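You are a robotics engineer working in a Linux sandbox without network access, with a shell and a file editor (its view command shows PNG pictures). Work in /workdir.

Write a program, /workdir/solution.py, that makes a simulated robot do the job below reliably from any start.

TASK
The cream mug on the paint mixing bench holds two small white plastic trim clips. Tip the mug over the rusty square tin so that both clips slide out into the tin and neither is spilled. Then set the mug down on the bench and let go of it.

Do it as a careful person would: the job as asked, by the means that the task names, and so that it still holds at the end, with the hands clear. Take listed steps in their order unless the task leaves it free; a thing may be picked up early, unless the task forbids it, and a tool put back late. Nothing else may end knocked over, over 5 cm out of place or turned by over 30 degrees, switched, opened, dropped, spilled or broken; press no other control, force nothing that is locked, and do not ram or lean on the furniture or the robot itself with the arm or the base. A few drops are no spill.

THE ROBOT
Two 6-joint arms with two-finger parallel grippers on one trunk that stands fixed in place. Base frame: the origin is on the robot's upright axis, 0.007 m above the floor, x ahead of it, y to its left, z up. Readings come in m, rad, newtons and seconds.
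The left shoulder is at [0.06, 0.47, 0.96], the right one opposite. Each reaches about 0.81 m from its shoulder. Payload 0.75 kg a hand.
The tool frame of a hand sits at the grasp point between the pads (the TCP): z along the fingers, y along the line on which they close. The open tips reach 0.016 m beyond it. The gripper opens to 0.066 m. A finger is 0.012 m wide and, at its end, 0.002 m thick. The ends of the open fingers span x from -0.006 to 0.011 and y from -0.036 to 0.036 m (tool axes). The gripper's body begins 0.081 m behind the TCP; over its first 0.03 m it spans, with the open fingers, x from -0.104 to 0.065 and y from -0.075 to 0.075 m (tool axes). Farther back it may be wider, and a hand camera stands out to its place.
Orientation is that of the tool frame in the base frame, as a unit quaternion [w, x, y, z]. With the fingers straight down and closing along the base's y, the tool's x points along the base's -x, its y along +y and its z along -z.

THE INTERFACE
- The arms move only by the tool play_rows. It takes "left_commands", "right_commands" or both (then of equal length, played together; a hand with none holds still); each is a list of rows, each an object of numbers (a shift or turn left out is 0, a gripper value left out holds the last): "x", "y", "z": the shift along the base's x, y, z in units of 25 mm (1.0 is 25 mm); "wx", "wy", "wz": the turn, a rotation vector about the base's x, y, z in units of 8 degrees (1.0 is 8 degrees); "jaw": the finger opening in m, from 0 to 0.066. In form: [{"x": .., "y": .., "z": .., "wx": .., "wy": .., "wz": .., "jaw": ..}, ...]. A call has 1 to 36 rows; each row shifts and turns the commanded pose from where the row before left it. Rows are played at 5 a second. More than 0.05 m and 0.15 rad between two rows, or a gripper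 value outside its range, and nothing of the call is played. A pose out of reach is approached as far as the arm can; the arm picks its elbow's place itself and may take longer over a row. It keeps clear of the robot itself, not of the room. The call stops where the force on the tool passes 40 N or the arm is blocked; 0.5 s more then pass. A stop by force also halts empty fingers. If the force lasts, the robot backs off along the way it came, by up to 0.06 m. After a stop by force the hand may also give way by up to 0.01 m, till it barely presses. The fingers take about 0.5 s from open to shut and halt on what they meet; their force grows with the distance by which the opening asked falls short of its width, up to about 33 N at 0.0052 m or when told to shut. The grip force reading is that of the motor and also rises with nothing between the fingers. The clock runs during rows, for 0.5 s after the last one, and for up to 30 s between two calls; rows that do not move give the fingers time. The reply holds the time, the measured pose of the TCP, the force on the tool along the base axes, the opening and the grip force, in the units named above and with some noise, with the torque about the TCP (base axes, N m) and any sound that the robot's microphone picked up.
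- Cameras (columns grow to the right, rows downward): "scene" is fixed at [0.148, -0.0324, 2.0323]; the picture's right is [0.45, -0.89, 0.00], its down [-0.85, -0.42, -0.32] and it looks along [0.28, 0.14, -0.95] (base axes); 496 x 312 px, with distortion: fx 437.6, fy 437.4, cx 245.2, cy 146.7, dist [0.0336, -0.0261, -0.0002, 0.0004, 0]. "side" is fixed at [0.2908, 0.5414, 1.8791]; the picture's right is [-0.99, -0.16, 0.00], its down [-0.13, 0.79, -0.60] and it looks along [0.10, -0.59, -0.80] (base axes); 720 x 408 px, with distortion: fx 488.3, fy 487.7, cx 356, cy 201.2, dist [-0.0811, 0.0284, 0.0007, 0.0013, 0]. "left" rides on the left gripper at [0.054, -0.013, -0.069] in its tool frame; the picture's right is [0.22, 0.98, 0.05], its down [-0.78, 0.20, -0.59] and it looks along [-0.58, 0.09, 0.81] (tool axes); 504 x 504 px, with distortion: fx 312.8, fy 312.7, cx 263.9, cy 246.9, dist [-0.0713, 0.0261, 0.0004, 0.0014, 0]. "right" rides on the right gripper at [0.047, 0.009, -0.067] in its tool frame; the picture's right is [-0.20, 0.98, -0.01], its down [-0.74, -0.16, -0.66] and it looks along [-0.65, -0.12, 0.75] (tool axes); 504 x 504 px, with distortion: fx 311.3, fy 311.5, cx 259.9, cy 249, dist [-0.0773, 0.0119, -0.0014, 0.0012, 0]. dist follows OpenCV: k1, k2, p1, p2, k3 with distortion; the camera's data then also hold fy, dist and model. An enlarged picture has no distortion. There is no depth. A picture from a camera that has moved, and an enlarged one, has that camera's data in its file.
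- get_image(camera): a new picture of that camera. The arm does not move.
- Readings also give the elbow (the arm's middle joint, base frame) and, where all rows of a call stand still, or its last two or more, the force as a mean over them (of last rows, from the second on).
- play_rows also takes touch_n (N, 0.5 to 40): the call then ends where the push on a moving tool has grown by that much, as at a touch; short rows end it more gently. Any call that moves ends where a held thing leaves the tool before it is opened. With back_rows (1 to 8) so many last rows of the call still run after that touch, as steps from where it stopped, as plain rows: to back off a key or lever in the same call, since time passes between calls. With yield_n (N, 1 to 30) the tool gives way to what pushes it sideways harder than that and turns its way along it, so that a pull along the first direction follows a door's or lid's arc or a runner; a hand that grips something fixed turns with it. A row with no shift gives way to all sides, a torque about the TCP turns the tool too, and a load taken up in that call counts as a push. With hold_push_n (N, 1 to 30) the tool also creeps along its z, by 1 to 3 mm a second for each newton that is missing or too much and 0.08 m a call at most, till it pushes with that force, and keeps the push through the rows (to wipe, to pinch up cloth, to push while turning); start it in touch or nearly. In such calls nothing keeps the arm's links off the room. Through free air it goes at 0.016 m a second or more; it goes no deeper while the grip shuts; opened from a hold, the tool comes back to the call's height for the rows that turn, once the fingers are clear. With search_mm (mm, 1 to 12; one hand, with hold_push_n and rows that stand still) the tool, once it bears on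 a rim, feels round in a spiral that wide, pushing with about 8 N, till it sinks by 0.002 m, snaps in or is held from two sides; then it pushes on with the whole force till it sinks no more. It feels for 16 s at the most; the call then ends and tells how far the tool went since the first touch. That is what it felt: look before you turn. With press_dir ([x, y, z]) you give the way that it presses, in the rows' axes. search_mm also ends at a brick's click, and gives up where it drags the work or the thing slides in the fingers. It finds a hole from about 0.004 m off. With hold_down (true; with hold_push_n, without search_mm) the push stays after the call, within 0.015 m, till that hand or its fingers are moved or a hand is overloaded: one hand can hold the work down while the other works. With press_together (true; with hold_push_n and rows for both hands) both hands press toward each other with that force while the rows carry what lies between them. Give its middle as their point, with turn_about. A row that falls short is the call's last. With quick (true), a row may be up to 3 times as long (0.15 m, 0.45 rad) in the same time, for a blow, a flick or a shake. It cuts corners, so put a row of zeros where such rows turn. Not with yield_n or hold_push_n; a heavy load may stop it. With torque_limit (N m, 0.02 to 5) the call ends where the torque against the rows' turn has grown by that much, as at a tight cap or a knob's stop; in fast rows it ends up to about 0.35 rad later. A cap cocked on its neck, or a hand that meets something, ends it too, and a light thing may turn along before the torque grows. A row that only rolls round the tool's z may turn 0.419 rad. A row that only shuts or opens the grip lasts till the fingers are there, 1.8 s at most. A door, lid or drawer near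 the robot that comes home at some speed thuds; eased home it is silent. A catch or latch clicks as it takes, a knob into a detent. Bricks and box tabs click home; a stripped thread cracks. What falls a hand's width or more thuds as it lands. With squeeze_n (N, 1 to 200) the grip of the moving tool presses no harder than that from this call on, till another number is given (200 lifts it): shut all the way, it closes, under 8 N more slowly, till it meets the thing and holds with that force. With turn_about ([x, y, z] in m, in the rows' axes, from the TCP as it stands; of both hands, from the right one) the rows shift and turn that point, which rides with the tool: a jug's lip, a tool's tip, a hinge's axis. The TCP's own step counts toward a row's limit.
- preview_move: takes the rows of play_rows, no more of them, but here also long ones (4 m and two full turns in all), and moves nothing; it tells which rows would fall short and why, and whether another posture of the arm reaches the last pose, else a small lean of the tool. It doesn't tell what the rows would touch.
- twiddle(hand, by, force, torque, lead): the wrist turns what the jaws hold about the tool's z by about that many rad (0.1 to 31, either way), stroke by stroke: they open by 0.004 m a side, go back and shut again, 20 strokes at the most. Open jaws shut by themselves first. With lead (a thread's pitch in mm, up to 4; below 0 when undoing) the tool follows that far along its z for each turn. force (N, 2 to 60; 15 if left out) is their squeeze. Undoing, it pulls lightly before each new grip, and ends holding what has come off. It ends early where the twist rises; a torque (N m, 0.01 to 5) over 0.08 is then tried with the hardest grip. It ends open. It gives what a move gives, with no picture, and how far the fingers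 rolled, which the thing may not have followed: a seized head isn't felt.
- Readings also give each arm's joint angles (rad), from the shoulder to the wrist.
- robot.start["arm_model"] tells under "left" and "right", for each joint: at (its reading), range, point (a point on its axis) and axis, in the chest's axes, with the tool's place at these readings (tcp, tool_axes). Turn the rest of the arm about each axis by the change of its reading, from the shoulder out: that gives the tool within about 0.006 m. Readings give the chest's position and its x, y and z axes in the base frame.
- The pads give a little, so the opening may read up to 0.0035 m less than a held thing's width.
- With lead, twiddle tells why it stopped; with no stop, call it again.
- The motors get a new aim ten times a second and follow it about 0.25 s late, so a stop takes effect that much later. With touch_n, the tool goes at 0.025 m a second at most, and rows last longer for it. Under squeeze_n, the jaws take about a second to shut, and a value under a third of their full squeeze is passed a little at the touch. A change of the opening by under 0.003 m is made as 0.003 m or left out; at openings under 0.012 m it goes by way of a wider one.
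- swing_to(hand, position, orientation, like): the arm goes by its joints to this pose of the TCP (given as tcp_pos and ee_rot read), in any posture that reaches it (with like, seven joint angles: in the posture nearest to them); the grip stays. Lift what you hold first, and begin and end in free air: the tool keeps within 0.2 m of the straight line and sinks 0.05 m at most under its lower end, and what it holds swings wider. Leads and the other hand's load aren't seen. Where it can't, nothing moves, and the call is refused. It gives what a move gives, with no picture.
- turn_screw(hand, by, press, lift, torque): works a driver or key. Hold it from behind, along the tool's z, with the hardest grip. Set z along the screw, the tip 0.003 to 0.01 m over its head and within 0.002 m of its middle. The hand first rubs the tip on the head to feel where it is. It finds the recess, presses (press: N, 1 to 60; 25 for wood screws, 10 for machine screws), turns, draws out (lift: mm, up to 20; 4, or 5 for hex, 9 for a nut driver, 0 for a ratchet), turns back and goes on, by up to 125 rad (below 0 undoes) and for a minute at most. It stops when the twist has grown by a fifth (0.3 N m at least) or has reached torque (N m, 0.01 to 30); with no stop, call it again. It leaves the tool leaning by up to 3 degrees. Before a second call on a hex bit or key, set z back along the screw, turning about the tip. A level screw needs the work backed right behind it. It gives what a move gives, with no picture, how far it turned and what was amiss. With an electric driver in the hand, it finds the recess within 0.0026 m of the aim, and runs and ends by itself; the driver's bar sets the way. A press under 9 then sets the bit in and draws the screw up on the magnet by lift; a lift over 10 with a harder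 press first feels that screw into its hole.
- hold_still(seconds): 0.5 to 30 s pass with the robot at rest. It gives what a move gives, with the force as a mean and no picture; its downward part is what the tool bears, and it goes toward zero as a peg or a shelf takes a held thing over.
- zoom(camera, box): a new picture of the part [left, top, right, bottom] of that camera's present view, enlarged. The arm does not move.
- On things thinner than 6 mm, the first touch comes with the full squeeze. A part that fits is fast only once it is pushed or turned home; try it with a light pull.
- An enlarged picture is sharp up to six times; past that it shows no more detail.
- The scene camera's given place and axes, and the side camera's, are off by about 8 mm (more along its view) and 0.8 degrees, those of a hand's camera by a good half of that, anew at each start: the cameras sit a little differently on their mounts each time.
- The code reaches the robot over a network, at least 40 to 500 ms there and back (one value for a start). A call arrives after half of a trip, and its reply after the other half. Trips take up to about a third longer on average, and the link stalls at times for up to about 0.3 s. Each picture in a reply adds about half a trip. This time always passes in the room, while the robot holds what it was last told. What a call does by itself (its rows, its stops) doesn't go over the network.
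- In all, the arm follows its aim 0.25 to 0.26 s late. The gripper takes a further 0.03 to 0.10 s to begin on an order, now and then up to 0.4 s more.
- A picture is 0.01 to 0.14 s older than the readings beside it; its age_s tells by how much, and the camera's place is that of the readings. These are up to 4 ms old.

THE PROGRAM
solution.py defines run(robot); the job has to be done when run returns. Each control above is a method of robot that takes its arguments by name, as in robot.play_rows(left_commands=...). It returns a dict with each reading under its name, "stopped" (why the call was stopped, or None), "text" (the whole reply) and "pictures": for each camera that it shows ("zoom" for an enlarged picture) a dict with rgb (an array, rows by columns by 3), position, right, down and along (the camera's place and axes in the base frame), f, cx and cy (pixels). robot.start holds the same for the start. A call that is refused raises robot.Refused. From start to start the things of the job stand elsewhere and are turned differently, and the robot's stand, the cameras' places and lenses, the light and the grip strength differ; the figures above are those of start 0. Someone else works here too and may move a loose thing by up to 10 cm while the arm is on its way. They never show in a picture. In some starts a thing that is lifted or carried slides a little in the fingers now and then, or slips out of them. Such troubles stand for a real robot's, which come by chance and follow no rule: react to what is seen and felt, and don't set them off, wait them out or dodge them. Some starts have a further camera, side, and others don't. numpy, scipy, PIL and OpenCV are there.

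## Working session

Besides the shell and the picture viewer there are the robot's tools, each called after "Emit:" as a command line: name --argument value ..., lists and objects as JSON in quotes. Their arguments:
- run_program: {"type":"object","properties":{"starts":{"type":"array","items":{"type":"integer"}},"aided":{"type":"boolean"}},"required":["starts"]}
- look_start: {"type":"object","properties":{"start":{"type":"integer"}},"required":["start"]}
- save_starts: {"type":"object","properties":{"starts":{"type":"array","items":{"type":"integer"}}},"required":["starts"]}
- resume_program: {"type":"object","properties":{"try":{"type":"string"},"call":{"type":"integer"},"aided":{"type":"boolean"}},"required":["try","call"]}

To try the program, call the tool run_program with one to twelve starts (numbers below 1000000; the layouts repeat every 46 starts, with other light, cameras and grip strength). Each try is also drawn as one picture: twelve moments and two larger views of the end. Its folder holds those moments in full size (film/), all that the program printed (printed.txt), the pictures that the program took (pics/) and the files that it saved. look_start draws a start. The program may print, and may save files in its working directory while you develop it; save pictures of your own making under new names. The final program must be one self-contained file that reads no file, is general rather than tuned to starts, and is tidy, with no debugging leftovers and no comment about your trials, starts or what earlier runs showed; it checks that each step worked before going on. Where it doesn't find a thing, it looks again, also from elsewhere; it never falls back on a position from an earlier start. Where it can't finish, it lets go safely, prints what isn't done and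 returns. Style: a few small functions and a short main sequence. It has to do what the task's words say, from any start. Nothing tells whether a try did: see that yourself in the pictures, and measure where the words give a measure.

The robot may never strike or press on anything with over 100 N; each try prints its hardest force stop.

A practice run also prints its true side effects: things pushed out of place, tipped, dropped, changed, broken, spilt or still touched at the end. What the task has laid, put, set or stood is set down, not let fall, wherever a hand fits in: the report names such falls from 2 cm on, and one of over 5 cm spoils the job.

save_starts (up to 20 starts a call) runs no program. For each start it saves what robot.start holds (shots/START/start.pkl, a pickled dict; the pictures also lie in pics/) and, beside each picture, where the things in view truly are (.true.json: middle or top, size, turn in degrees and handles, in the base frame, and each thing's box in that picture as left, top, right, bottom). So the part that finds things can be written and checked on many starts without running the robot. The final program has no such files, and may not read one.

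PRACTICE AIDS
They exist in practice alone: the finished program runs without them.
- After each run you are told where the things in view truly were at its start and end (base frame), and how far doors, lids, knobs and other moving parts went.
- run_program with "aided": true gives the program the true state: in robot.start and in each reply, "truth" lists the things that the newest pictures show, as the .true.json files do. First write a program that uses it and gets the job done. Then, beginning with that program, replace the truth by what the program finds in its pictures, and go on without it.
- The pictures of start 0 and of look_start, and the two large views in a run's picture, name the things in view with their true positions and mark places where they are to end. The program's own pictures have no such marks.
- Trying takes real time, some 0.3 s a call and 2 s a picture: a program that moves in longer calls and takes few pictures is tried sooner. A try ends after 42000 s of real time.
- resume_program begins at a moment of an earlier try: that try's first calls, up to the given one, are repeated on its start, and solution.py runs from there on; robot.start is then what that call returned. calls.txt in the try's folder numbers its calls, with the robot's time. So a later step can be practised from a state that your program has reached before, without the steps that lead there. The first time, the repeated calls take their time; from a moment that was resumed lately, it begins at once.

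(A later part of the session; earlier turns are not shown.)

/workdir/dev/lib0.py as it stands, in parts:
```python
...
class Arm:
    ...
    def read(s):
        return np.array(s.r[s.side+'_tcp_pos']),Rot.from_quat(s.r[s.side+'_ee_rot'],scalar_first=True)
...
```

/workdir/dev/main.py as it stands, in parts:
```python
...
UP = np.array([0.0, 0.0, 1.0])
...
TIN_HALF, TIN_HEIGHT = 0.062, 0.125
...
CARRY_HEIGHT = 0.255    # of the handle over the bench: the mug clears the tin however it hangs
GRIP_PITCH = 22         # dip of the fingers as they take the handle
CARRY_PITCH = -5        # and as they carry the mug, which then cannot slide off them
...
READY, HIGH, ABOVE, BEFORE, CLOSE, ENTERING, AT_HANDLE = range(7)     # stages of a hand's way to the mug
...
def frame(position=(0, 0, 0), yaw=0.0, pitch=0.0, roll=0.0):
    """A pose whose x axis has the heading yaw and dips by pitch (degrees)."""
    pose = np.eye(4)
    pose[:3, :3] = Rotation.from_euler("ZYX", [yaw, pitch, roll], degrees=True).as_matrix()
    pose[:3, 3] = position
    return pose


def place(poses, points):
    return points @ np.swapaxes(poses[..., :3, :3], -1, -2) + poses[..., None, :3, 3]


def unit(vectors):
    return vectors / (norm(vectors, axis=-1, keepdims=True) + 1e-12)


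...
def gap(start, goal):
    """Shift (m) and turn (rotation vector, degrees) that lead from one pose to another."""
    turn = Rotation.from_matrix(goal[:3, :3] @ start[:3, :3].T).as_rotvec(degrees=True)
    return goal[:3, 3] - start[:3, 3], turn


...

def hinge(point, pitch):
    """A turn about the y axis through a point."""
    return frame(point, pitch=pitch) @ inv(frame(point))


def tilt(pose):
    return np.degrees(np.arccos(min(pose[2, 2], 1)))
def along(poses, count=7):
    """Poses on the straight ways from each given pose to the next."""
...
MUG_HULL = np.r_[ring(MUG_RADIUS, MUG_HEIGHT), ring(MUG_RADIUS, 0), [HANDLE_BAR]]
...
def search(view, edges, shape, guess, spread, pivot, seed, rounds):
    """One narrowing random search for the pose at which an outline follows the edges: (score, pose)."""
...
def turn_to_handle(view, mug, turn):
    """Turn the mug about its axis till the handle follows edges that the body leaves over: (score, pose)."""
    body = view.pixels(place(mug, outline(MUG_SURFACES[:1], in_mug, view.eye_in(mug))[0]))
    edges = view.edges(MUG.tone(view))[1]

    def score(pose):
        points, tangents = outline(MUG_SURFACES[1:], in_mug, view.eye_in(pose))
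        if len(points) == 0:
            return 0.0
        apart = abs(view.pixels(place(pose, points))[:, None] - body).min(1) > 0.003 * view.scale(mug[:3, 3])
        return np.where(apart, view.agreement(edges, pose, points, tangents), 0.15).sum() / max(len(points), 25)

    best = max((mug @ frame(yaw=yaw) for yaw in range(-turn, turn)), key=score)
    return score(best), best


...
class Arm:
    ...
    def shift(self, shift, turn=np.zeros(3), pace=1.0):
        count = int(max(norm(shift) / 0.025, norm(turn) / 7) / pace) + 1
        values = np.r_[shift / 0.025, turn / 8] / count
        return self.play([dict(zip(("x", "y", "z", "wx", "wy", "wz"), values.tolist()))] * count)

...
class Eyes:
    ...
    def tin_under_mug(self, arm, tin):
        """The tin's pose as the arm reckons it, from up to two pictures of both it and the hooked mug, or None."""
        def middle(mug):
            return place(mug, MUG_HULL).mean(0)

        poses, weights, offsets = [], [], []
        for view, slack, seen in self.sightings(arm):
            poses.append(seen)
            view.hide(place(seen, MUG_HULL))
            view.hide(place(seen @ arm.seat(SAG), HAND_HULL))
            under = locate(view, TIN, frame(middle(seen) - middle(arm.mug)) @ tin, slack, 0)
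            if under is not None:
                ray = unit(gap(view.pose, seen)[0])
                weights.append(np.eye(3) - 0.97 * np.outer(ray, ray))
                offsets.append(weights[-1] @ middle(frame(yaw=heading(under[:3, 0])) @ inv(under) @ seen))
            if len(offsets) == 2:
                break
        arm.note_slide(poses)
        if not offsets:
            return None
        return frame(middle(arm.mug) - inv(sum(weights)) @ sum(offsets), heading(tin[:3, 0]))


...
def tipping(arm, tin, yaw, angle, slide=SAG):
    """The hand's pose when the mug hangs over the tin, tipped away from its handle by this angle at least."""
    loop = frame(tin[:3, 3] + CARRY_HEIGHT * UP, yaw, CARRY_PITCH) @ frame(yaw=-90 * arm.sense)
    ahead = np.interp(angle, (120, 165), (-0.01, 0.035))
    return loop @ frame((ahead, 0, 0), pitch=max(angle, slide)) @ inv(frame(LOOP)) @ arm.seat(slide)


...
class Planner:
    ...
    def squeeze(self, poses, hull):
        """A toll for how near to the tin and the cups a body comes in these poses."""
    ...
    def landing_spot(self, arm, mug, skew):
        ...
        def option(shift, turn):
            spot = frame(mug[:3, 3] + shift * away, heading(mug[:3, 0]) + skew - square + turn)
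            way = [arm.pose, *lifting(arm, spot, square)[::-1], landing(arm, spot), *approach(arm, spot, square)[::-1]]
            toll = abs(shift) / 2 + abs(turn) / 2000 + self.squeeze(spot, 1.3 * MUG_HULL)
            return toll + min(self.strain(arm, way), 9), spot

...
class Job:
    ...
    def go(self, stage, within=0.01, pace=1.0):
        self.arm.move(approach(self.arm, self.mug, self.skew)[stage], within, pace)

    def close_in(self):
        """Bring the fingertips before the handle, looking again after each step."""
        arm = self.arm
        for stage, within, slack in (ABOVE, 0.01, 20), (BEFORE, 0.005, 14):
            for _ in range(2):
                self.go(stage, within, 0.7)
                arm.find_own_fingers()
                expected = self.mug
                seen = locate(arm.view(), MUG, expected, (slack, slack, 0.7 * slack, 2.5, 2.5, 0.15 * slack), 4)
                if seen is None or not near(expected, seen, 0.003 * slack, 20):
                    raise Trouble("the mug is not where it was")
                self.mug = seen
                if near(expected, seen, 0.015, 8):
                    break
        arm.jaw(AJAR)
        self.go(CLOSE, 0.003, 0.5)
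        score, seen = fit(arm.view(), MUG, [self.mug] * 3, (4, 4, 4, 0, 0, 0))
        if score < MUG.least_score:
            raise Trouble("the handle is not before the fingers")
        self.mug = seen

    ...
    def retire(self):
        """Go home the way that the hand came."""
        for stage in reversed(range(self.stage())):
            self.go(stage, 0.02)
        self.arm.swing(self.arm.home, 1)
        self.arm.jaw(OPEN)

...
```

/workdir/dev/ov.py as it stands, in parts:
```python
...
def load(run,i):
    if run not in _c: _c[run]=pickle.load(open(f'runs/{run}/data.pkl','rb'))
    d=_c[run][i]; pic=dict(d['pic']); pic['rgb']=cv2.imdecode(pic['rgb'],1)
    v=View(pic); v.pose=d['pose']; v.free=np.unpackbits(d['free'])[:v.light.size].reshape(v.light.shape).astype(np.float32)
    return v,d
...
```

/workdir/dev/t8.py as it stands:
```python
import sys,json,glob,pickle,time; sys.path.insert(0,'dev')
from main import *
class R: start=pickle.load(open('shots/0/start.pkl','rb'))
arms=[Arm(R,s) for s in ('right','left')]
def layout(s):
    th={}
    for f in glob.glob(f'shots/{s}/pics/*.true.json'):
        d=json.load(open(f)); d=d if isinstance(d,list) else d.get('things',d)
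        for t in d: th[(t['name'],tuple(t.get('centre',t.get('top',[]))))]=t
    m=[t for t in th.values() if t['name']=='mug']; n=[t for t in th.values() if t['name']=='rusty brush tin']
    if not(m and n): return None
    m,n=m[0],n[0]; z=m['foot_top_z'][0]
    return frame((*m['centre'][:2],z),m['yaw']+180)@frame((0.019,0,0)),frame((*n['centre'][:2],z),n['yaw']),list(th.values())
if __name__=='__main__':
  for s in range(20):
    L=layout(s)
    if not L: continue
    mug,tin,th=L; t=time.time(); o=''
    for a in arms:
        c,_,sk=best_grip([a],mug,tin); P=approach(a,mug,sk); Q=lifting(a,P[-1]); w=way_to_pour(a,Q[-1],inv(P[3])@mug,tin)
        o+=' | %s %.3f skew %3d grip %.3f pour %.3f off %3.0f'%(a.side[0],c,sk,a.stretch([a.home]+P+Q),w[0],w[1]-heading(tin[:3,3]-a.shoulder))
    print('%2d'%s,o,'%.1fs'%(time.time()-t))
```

```bash
cd /workdir && cat > dev/t20.py <<'E'
"""mug-over-tin offset errors from logs"""
import sys,glob,re,pickle,json; sys.path.insert(0,'dev')
from main import *
np.set_printoptions(precision=0,suppress=True)
KS=(0,0.6,0.8,0.9,0.97); R={k:[] for k in KS}; single=[]
for r in sorted(sum([glob.glob('runs/'+a+'*') for a in sys.argv[1:]],[])):
    s=int(r.split('start')[1]); D=pickle.load(open(r+'/data.pkl','rb'))
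    tin=None
    for f in glob.glob(f'shots/{s}/pics/*.true.json'):
        for t in json.load(open(f)).get('things',[]):
            if t['name']=='rusty brush tin': tin=np.array(t['centre'])-0.0625*UP
    if tin is None: continue
    group=[]; c=None
    def flush():
        if group:
            o=''
            for e,ray in group: o+=' e%s r%s'%(e*1000,np.round(ray*100)); single.append(e*1000)
            for k in KS:
                W=[np.eye(3)-k*np.outer(ray,ray) for e,ray in group]; x=inv(sum(W))@sum(w@e for w,(e,_) in zip(W,group)); R[k].append(x*1000)
                if k in(0.8,0.97): o+=' k%s'%(x*1000)
            print(r[5:],o); group.clear()
    for l in open(r+'/log.txt'):
        p=l.split()
        if p[0]=='fit':
            d=D[int(p[1])]
            if p[2]=='sightings': m=d; mi=int(p[1])
            elif p[2]=='locate' and p[3]=='tin' and c is not None and 'm' in dir() and int(p[1])==mi+1 and d['score']>.25:
                e=place(m['found'],np.array([-0.019,0,0.0475]))[0]-d['found'][:3,3]-(c-tin)
                group.append((e,unit(gap(m['pose'],m['found'])[0])))
        elif p[0] not in('SEEN','LIP'):
            if p[2]!='cameras': flush()
            q=re.search(r'\((\[.*\]),',l)
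            if q: c=np.array(eval(q.group(1)))
    mi=-5
for k in KS: print(k,'mean',np.mean(R[k],0),'rms',np.sqrt(np.mean(np.square(R[k]),0)))
print('single',np.mean(single,0),np.sqrt(np.mean(np.square(single),0)))
E
python3 dev/t20.py 021 022
```

```text
021_start0  e[ 15.  -6. -14.] r[ 35.  19. -92.] k[ 15.  -6. -14.] k[ 15.  -6. -14.]
021_start12  e[  4.  27. -13.] r[-10.  71. -70.] k[  4.  27. -13.] k[  4.  27. -13.]
021_start16  e[ 19.   7. -13.] r[-19.   3. -98.] k[ 19.   7. -13.] k[ 19.   7. -13.]
021_start16  e[ 28.  14. -20.] r[-18.   5. -98.] k[ 28.  14. -20.] k[ 28.  14. -20.]
021_start9  e[-15.  48. -29.] r[ -3.  27. -96.] k[-15.  48. -29.] k[-15.  48. -29.]
021_start9  e[  6.  21. -15.] r[ 40. -49. -77.] k[  6.  21. -15.] k[  6.  21. -15.]
021_start9  e[-18.  40. -22.] r[ -5.  26. -96.] k[-18.  40. -22.] k[-18.  40. -22.]
021_start9  e[ -3.  49. -17.] r[ -4.  28. -96.] k[ -3.  49. -17.] k[ -3.  49. -17.]
021_start9  e[  1.  45. -22.] r[ -3.  25. -97.] k[  1.  45. -22.] k[  1.  45. -22.]
022_start12  e[ -1.  16. -13.] r[-10.  70. -70.] e[  2.  10. -11.] r[ 50.  57. -65.] k[  1.  11. -11.] k[ 0.  9. -8.]
022_start14  e[-0.  6. -3.] r[-11.  65. -75.] e[-6. -1. -7.] r[-20.  -1. -98.] k[-3.  2. -1.] k[-2.  0.  4.]
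022_start15  e[ -5.  11. -18.] r[ -8.  64. -76.] e[ -3.  -9. -18.] r[ -2. -11. -99.] k[ -3.  -2. -10.] k[-3. -5. -0.]
022_start16  e[-17.  -4.   1.] r[-17.   4. -98.] e[ 4.  6. -3.] r[ 55.  56. -62.] k[-10.  -3.   5.] k[-12.  -6.  12.]
022_start16  e[-15.  -5.  12.] r[-16.   3. -99.] e[-3. -3. 11.] r[ 55.  55. -63.] k[-10.  -6.  15.] k[-11.  -7.  18.]
022_start16  e[ -6.  -2. -15.] r[-17.   4. -98.] e[ 8. 10. -9.] r[ 55.  57. -61.] k[-1.  1. -4.] k[-3. -2.  2.]
022_start17  e[ -3. -10.  -2.] r[  -3.    7. -100.] e[-5.  5. -4.] r[-34.  60. -72.] k[-2. -5.  1.] k[-1. -8.  8.]
022_start3  e[9. 1. 9.] r[  -5.    4. -100.] e[-4.  2. 13.] r[-34.  57. -75.] k[ 3.  0. 14.] k[ 4. -1. 19.]
022_start9  e[-16.  16. -31.] r[ -4.  28. -96.] e[ 11. -16. -30.] r[ 41. -47. -78.] k[ -7.   4. -13.] k[-11.   6.   4.]
022_start9  e[ 2. -4. -3.] r[ 40. -48. -78.] e[  8. -18.  -2.] r[ 41. -91.  -9.] k[ 3. -7. -3.] k[ 1. -4. -1.]
0 mean [  1.  13. -12.] rms [11. 23. 16.]
0.6 mean [  1.  13. -10.] rms [11. 23. 15.]
0.8 mean [ 0. 13. -9.] rms [11. 23. 15.]
0.9 mean [ 0. 12. -7.] rms [11. 23. 15.]
0.97 mean [-0. 12. -6.] rms [11. 23. 15.]
single [ -0.   9. -10.] [11. 20. 15.]
```

```bash
cd /workdir && grep -v "fit" runs/022_start14/log.txt | awk '/ take /{f=1} f' | cut -c1-150 | sed -n '8,70p'
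```

```text
24.9 r close_in 2 360.8 -187.3 962.5 66.3 24.2 -5.0 w 66.0/0 F 10 e0.005 j-69,-38,40 ([0.465, -0.142, 0.926], 172.0, 0) 
25.9 r close_in 1 362.2 -187.1 968.3 66.4 24.4 -4.9 w 66.0/0 F 9 e0.005 j-70,-38,42 ([0.465, -0.142, 0.926], 172.0, 0) 
30.0 r jaw 8 363.9 -188.4 969.7 65.7 24.2 -5.3 w 24.0/0 F 8 e0.005 j-70,-38,42 ([0.465, -0.142, 0.926], 172.0, 0) 
31.3 r close_in 3 375.2 -165.2 953.9 66.9 17.2 -9.1 w 24.0/0 F 11 e0.004 j-55,-47,22 ([0.465, -0.142, 0.926], 172.0, 0) 
32.5 r close_in 2 376.0 -163.2 946.8 66.8 17.0 -9.1 w 24.0/0 F 11 e0.004 j-54,-47,20 ([0.465, -0.142, 0.926], 172.0, 0) 
34.5 r take 3 381.0 -146.8 942.4 68.0 17.3 -8.3 w 24.0/0 F 11 e0.004 j-53,-47,21 ([0.465, -0.142, 0.926], 172.0, 0) 
36.3 r take 5 395.4 -118.2 932.1 67.1 17.7 -7.8 w 24.0/0 F 12 e0.005 j-49,-44,20 ([0.465, -0.142, 0.926], 172.0, 0) 
44.1 r jaw 8 396.6 -116.9 932.0 67.0 17.6 -9.1 w 10.4/28 F 8 e0.005 j-48,-44,19 ([0.464, -0.142, 0.926], 170.0, 0) 
46.2 r pour 7 389.8 -125.2 1001.6 80.4 -4.2 2.3 w 7.6/19 F 12 e0.003 j-58,-73,33 ([0.456, -0.153, 0.979], 165.0, 21) 
48.8 r pour 9 396.8 -125.8 1115.1 80.6 -4.2 1.6 w 7.6/19 F 13 e0.003 j-66,-63,54 ([0.463, -0.154, 1.095], 164.0, 21) 
50.1 r pour 3 393.3 -127.9 1133.0 80.4 -4.2 1.6 w 7.6/19 F 13 e0.003 j-68,-61,57 ([0.459, -0.156, 1.113], 164.0, 21) 
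53.3 r aim 12 363.3 152.3 1158.6 56.1 -5.8 -2.9 w 7.2/17 F 21 e0.010 j35,-19,-38 ([0.411, 0.108, 1.131], 136.0, 19) 
  SEEN 0.38 T21 hand -68.2 -6.6 60.8 100.2 0.6 -22.9
  SEEN 0.41 T15 hand -90.4 -3.5 55.4 98.2 -0.8 -17.4
59.8 r pour 14 383.2 135.3 1125.2 52.4 -3.9 63.8 w 7.2/17 F 21 e0.009 j36,-23,29 ([0.392, 0.117, 1.067], 82.0, 85) 
61.1 r pour 3 386.5 127.4 1141.1 52.2 -3.7 64.1 w 7.2/17 F 16 e0.009 j38,-21,27 ([0.394, 0.11, 1.083], 80.0, 85) 
62.9 r pour 5 390.9 122.8 1148.6 51.8 -6.8 84.5 w 7.2/17 F 21 e0.008 j32,-24,54 ([0.388, 0.118, 1.093], -20.0, 106) 
  LIP T106 15,13,22
64.4 r pour 4 393.7 119.0 1138.4 51.7 -6.3 100.0 w 7.2/17 F 21 e0.008 j30,-25,71 ([0.381, 0.121, 1.089], -27.0, 121)  heard: thud
  LIP T121 -12,12,12
65.9 r pour 4 408.6 108.9 1133.0 51.0 -6.4 114.9 w 7.2/18 F 21 e0.008 j26,-26,90 ([0.388, 0.116, 1.093], -30.0, 136)  heard: thud
  LIP T136 -22,14,15
67.5 r pour 4 423.3 99.2 1127.9 50.6 -5.8 130.5 w 7.2/17 F 21 e0.008 j23,-25,109 ([0.397, 0.11, 1.1], -31.0, 151) 
  LIP T151 -30,7,27
69.4 r pour 6 423.2 99.3 1127.8 50.8 -5.7 130.5 w 7.2/17 F 22 e0.008 j23,-25,109 ([0.397, 0.11, 1.1], -31.0, 151) 
72.6 r pour 12 382.6 129.9 1136.8 58.0 -3.0 50.8 w 7.2/18 F 11 e0.011 j17,-18,34 ([0.403, 0.103, 1.08], 120.0, 72) 
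73.7 r pour 2 379.1 129.5 1154.4 54.8 -7.3 48.9 w 7.2/18 F 9 e0.009 j26,-23,23 ([0.402, 0.106, 1.097], 129.0, 70) 
75.9 r pour 7 367.5 137.4 1149.8 58.2 -5.9 0.9 w 7.2/17 F 12 e0.010 j20,-21,-19 ([0.417, 0.094, 1.119], 138.0, 23) 
76.8 r land 1 367.4 137.5 1149.8 58.3 -5.9 0.8 w 7.2/18 F 13 e0.010 j20,-21,-19 ([0.417, 0.094, 1.119], 138.0, 23) 
79.8 r land 11 391.6 -129.8 1141.8 80.4 -5.7 1.7 w 7.2/17 F 15 e0.003 j-67,-62,57 ([0.454, -0.162, 1.12], 159.0, 24) 
82.8 r land 3 394.3 -104.0 1132.5 70.5 -4.8 -0.5 w 7.2/17 F 17 e0.004 j-53,-49,44 ([0.453, -0.145, 1.109], 148.0, 22) 
85.3 r land 9 390.3 -106.7 1023.2 70.1 -6.2 -0.7 w 7.2/17 F 5 e0.003 j-40,-66,23 ([0.45, -0.148, 0.999], 148.0, 21) 
86.7 r land 3 392.6 -104.2 1002.6 70.1 -5.7 -0.3 w 7.2/17 F 11 e0.003 j-39,-67,21 ([0.452, -0.146, 0.978], 148.0, 21) 
  SEEN 0.43 T22 hand -78.6 5.7 60.5 93.2 3.4 -20.9
  SEEN 0.42 T15 hand -103.9 5.1 55.3 101.0 -0.2 -14.1
90.3 r sink 5 400.4 -86.1 975.8 72.1 6.8 -7.9 w 7.2/17 F 11 e0.004 j-49,-53,21 ([0.461, -0.131, 0.961], 147.0, 14) 
91.6 r sink 3 403.5 -76.4 969.5 72.9 11.7 -12.3 w 7.2/17 F 10 e0.004 j-54,-47,22 ([0.465, -0.121, 0.96], 148.0, 13) 
92.8 r sink 2 405.0 -71.3 965.2 72.5 14.4 -15.0 w 7.2/17 F 12 e0.005 j-56,-43,22 ([0.467, -0.116, 0.959], 148.0, 14) 
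93.7 r sink 1 406.5 -69.0 957.6 72.5 16.1 -16.1 w 7.2/17 F 15 e0.005 j-57,-42,22 ([0.468, -0.114, 0.953], 149.0, 15) 
94.7 r sink 1 407.2 -66.9 950.4 72.5 16.4 -15.9 w 7.2/17 F 12 e0.005 j-56,-42,21 ([0.469, -0.112, 0.946], 148.0, 16) 
95.6 r sink 1 408.0 -66.6 946.4 72.3 16.6 -16.0 w 7.2/18 F 11 e0.005 j-56,-42,20 ([0.47, -0.112, 0.942], 148.0, 16) 
96.6 r sink 1 407.9 -65.9 942.1 72.3 16.6 -16.0 w 7.2/17 F 11 e0.005 j-55,-42,19 ([0.47, -0.111, 0.937], 148.0, 16) 
97.5 r sink 1 408.2 -65.4 938.5 72.3 16.6 -16.0 w 7.2/17 F 10 e0.005 j-54,-42,19 ([0.47, -0.11, 0.934], 148.0, 16) 
98.5 r sink 1 408.5 -64.9 937.4 72.4 16.2 -16.3 w 7.2/18 F 8 e0.005 j-54,-43,18 ([0.47, -0.11, 0.933], 148.0, 15) 
99.4 r sink 1 408.5 -63.9 936.5 72.3 15.8 -17.0 w 7.2/17 F 6 e0.005 j-53,-43,16 ([0.471, -0.109, 0.933], 149.0, 15) 
101.8 r jaw 8 407.5 -62.8 936.9 72.5 15.6 -17.3 w 23.6/0 F 5 e0.005 j-53,-44,16 ([0.475, -0.11, 0.928], 143.0, 4) 
102.9 r let_go 2 406.6 -69.0 928.4 71.7 17.8 -12.8 w 23.8/0 F 14 e0.005 j-53,-42,21 ([0.475, -0.106, 0.926], 148.0, 0) 
104.0 r let_go 2 402.4 -77.4 934.8 71.5 18.9 -8.2 w 23.8/0 F 15 e0.005 j-56,-40,27 ([0.474, -0.106, 0.926], 152.0, 0) 
105.2 r let_go 2 400.5 -84.5 936.5 70.2 20.4 -4.6 w 23.8/0 F 15 e0.005 j-56,-38,32 ([0.474, -0.106, 0.926], 152.0, 0) 
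106.3 r let_go 2 398.6 -91.4 936.2 70.0 22.1 -0.1 w 23.8/0 F 16 e0.005 j-59,-37,39 ([0.474, -0.106, 0.926], 152.0, 0) 
108.7 r jaw 8 398.5 -92.4 935.9 70.2 22.2 0.1 w 33.8/0 F 15 e0.005 j-59,-37,39 ([0.474, -0.106, 0.926], 152.0, 0) 
110.3 r let_go 4 388.9 -121.6 944.8 69.8 22.2 -0.0 w 33.8/0 F 15 e0.005 j-62,-39,40 ([0.474, -0.106, 0.926], 152.0, 0) 
112.7 r jaw 8 388.6 -122.2 945.6 69.9 21.9 -0.0 w 49.8/0 F 11 e0.005 j-61,-39,39 ([0.474, -0.106, 0.926], 152.0, 0) 
114.6 r let_go 6 371.9 -171.7 967.5 69.9 21.7 -0.3 w 49.8/0 F 13 e0.005 j-70,-43,44 ([0.474, -0.106, 0.926], 152.0, 0) 
117.2 r jaw 8 371.2 -172.9 968.3 69.8 21.6 -0.1 w 0.0/26 F 9 e0.005 j-70,-43,44 ([0.474, -0.106, 0.926], 152.0, 0) 
118.5 r retire 3 362.7 -196.2 1031.7 70.9 41.9 1.3 w 0.0/26 F 9 e0.005 j-132,-43,109 ([0.474, -0.106, 0.926], 152.0, 0) 
120.6 r retire 7 360.7 -195.5 1148.1 69.1 -5.2 -1.4 w 0.0/26 F 6 e0.004 j-63,-56,51 ([0.474, -0.106, 0.926], 152.0, 0) 
122.6 r retire 6 425.9 -261.0 1134.0 30.4 -2.6 -0.2 w 0.0/26 F 8 e0.007 j-2,-30,2 ([0.474, -0.106, 0.926], 152.0, 0) 
128.8 r jaw 8 299.9 -470.5 1154.3 -172.8 89.1 -173.0 w 66.0/0 F 12 einf j-0,109,-0 ([0.474, -0.106, 0.926], 152.0, 0) 
```

```bash
cd /workdir && python3 - <<'E'
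s=open('dev/main.py').read()
def rep(a,b):
    global s
    assert s.count(a)==1,(s.count(a),a)
    s=s.replace(a,b)
rep("for yaw in range(-turn, turn))","for yaw in range(-turn, turn + 1))")
rep('''        """Bring the fingertips before the handle, looking again after each step."""
        arm = self.arm
        for stage, within, slack in (ABOVE, 0.01, 20), (BEFORE, 0.005, 14):
''','''        """Bring the fingertips before the handle, looking again after each step. Its turn shows only from above."""
        arm = self.arm
        for stage, within, slack, turn in (ABOVE, 0.01, 20, 2), (BEFORE, 0.005, 14, 0):
''')
rep("(slack, slack, 0.7 * slack, 2.5, 2.5, 0.15 * slack), 4)","(slack, slack, 0.7 * slack, 2.5, 2.5, turn), turn)")
rep('''        """Go home the way that the hand came."""
        for stage in reversed(range(self.stage())):
            self.go(stage, 0.02)
''','''        """Go home the way that the hand came or, failing that, straight up."""
        try:
            for stage in reversed(range(self.stage())):
                self.go(stage, 0.02)
        except Trouble:
            self.arm.shift(gap(self.arm.pose, self.arm.home)[0] * UP)
''')
rep('''    loop = frame(tin[:3, 3] + CARRY_HEIGHT * UP, yaw, CARRY_PITCH) @ frame(yaw=-90 * arm.sense)
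''','''    loop = frame(tin[:3, 3] + TIN_HEIGHT * UP, yaw, CARRY_PITCH) @ frame(POUR_HEIGHT * UP, -90 * arm.sense)
''')
rep('''GRIP_PITCH = 22 ''','''POUR_HEIGHT = 0.14      # of the handle over the tin's rim: the tipped mug's lip clears the rim
GRIP_PITCH = 22 ''')
rep("0.97 * np.outer","0.85 * np.outer")
rep('''            toll = abs(shift) / 2 + abs(turn) / 2000 + self.squeeze(spot, 1.3 * MUG_HULL)
''','''            righting = along([spot, spot @ frame((0, 0.025 * arm.sense, 0))])
            toll = abs(shift) / 2 + abs(turn) / 2000 + self.squeeze(righting, 1.3 * MUG_HULL)
''')
rep('''def hinge(point, pitch):
    """A turn about the y axis through a point."""
    return frame(point, pitch=pitch) @ inv(frame(point))


''','')
open('dev/main.py','w').write(s)
E
python3 dev/t11.py; cat dev/main.py dev/dbg.py > solution.py
```

```text
 0 r 9.022  76| l 1.028 -76| right skew 0 0.018 spot [-0.06  0.01] turn 45 lit 0.000 tin 0.154 then left -69 0.012 pour 0.005 off 16 land 0.00 turn 21 0.007 2.0s
 1 r 0.017  62| l inf -62| right skew 62 pour 0.007 off -24 land 0.00 turn -28 0.007 0.5s
 2 r inf  62| l 0.091 -62| left skew -12 0.013 spot [0. 0.] turn 15 lit 0.000 tin 0.338 then left -69 0.015 pour 0.007 off 0 land 0.02 turn 21 0.008 0.7s
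 3[[0.69, -0.24]] r 0.306  62| l 2.721 -90| right skew 0 0.025 spot [-0.06 -0.02] turn 0 lit 0.000 tin 0.162 then right 69 0.039 pour 0.032 off 0 land 0.00 turn -21 0.007 6.3s

 5 r 0.017  76| l 1.066 -83| right skew 76 pour 0.006 off -32 land 0.00 turn -14 0.008 0.4s
 6 r 9.017  69| l 0.728 -76| right skew 0 0.007 spot [-0.06  0.03] turn 30 lit 0.000 tin 0.247 then left -69 0.020 pour 0.010 off 0 land 0.04 turn 31 0.045 2.5s
 7 r 0.014  69| l 0.548 -83| right skew 69 pour 0.007 off -32 land -0.02 turn -21 0.007 0.5s
 8 r 9.019  69| l 0.454 -62| right skew 0 0.007 spot [-0.03  0.  ] turn 15 lit 0.000 tin 0.236 then left -76 0.023 pour 0.008 off 0 land 0.04 turn 14 0.033 0.8s
 9 r 0.021  76| l 1.003 -69| right skew 76 pour 0.008 off -16 land -0.02 turn -14 0.008 0.4s
10 r 0.017  69| l 0.986 -90| right skew 69 pour 0.010 off -8 land -0.04 turn -21 0.007 0.5s
11 r 0.014  69| l 0.441 -76| right skew 69 pour 0.006 off -32 land 0.00 turn -21 0.008 0.5s
12 r 9.017  69| l 0.018 -69| left skew -69 pour 0.007 off 0 land 0.04 turn 21 0.015 0.5s
13 r inf  62| l 0.413 -62| left skew -12 0.013 spot [-0.06  0.  ] turn -0 lit 0.000 tin 0.205 then left -69 0.014 pour 0.007 off 24 land 0.00 turn 21 0.008 1.9s
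14 r 0.014  69| l 0.698 -69| right skew 69 pour 0.008 off -16 land 0.00 turn -21 0.008 0.5s
15[[0.66, -0.25]] r 1.109  76| l 9.084 -76| right skew 0 0.010 spot [-0.13  0.07] turn -15 lit 0.000 tin 0.271 then left -69 0.016 pour 0.008 off 8 land 0.04 turn 21 0.014 5.9s
16 r 0.098  69| l 1.805 -62| right skew 69 pour 0.089 off -8 land -0.02 turn -21 0.035 3.6s
17 r 0.021  69| l 0.590 -90| right skew 69 pour 0.014 off 0 land 0.00 turn -21 0.007 0.5s
18 r 0.014  69| l 1.253 -83| right skew 69 pour 0.007 off -24 land 0.00 turn -21 0.007 0.5s
19 r 9.024  76| l 0.996 -62| right skew 12 0.013 spot [-0.06 -0.02] turn 30 lit 0.000 tin 0.168 then left -62 0.017 pour 0.006 off 8 land 0.00 turn 28 0.008 2.1s
```

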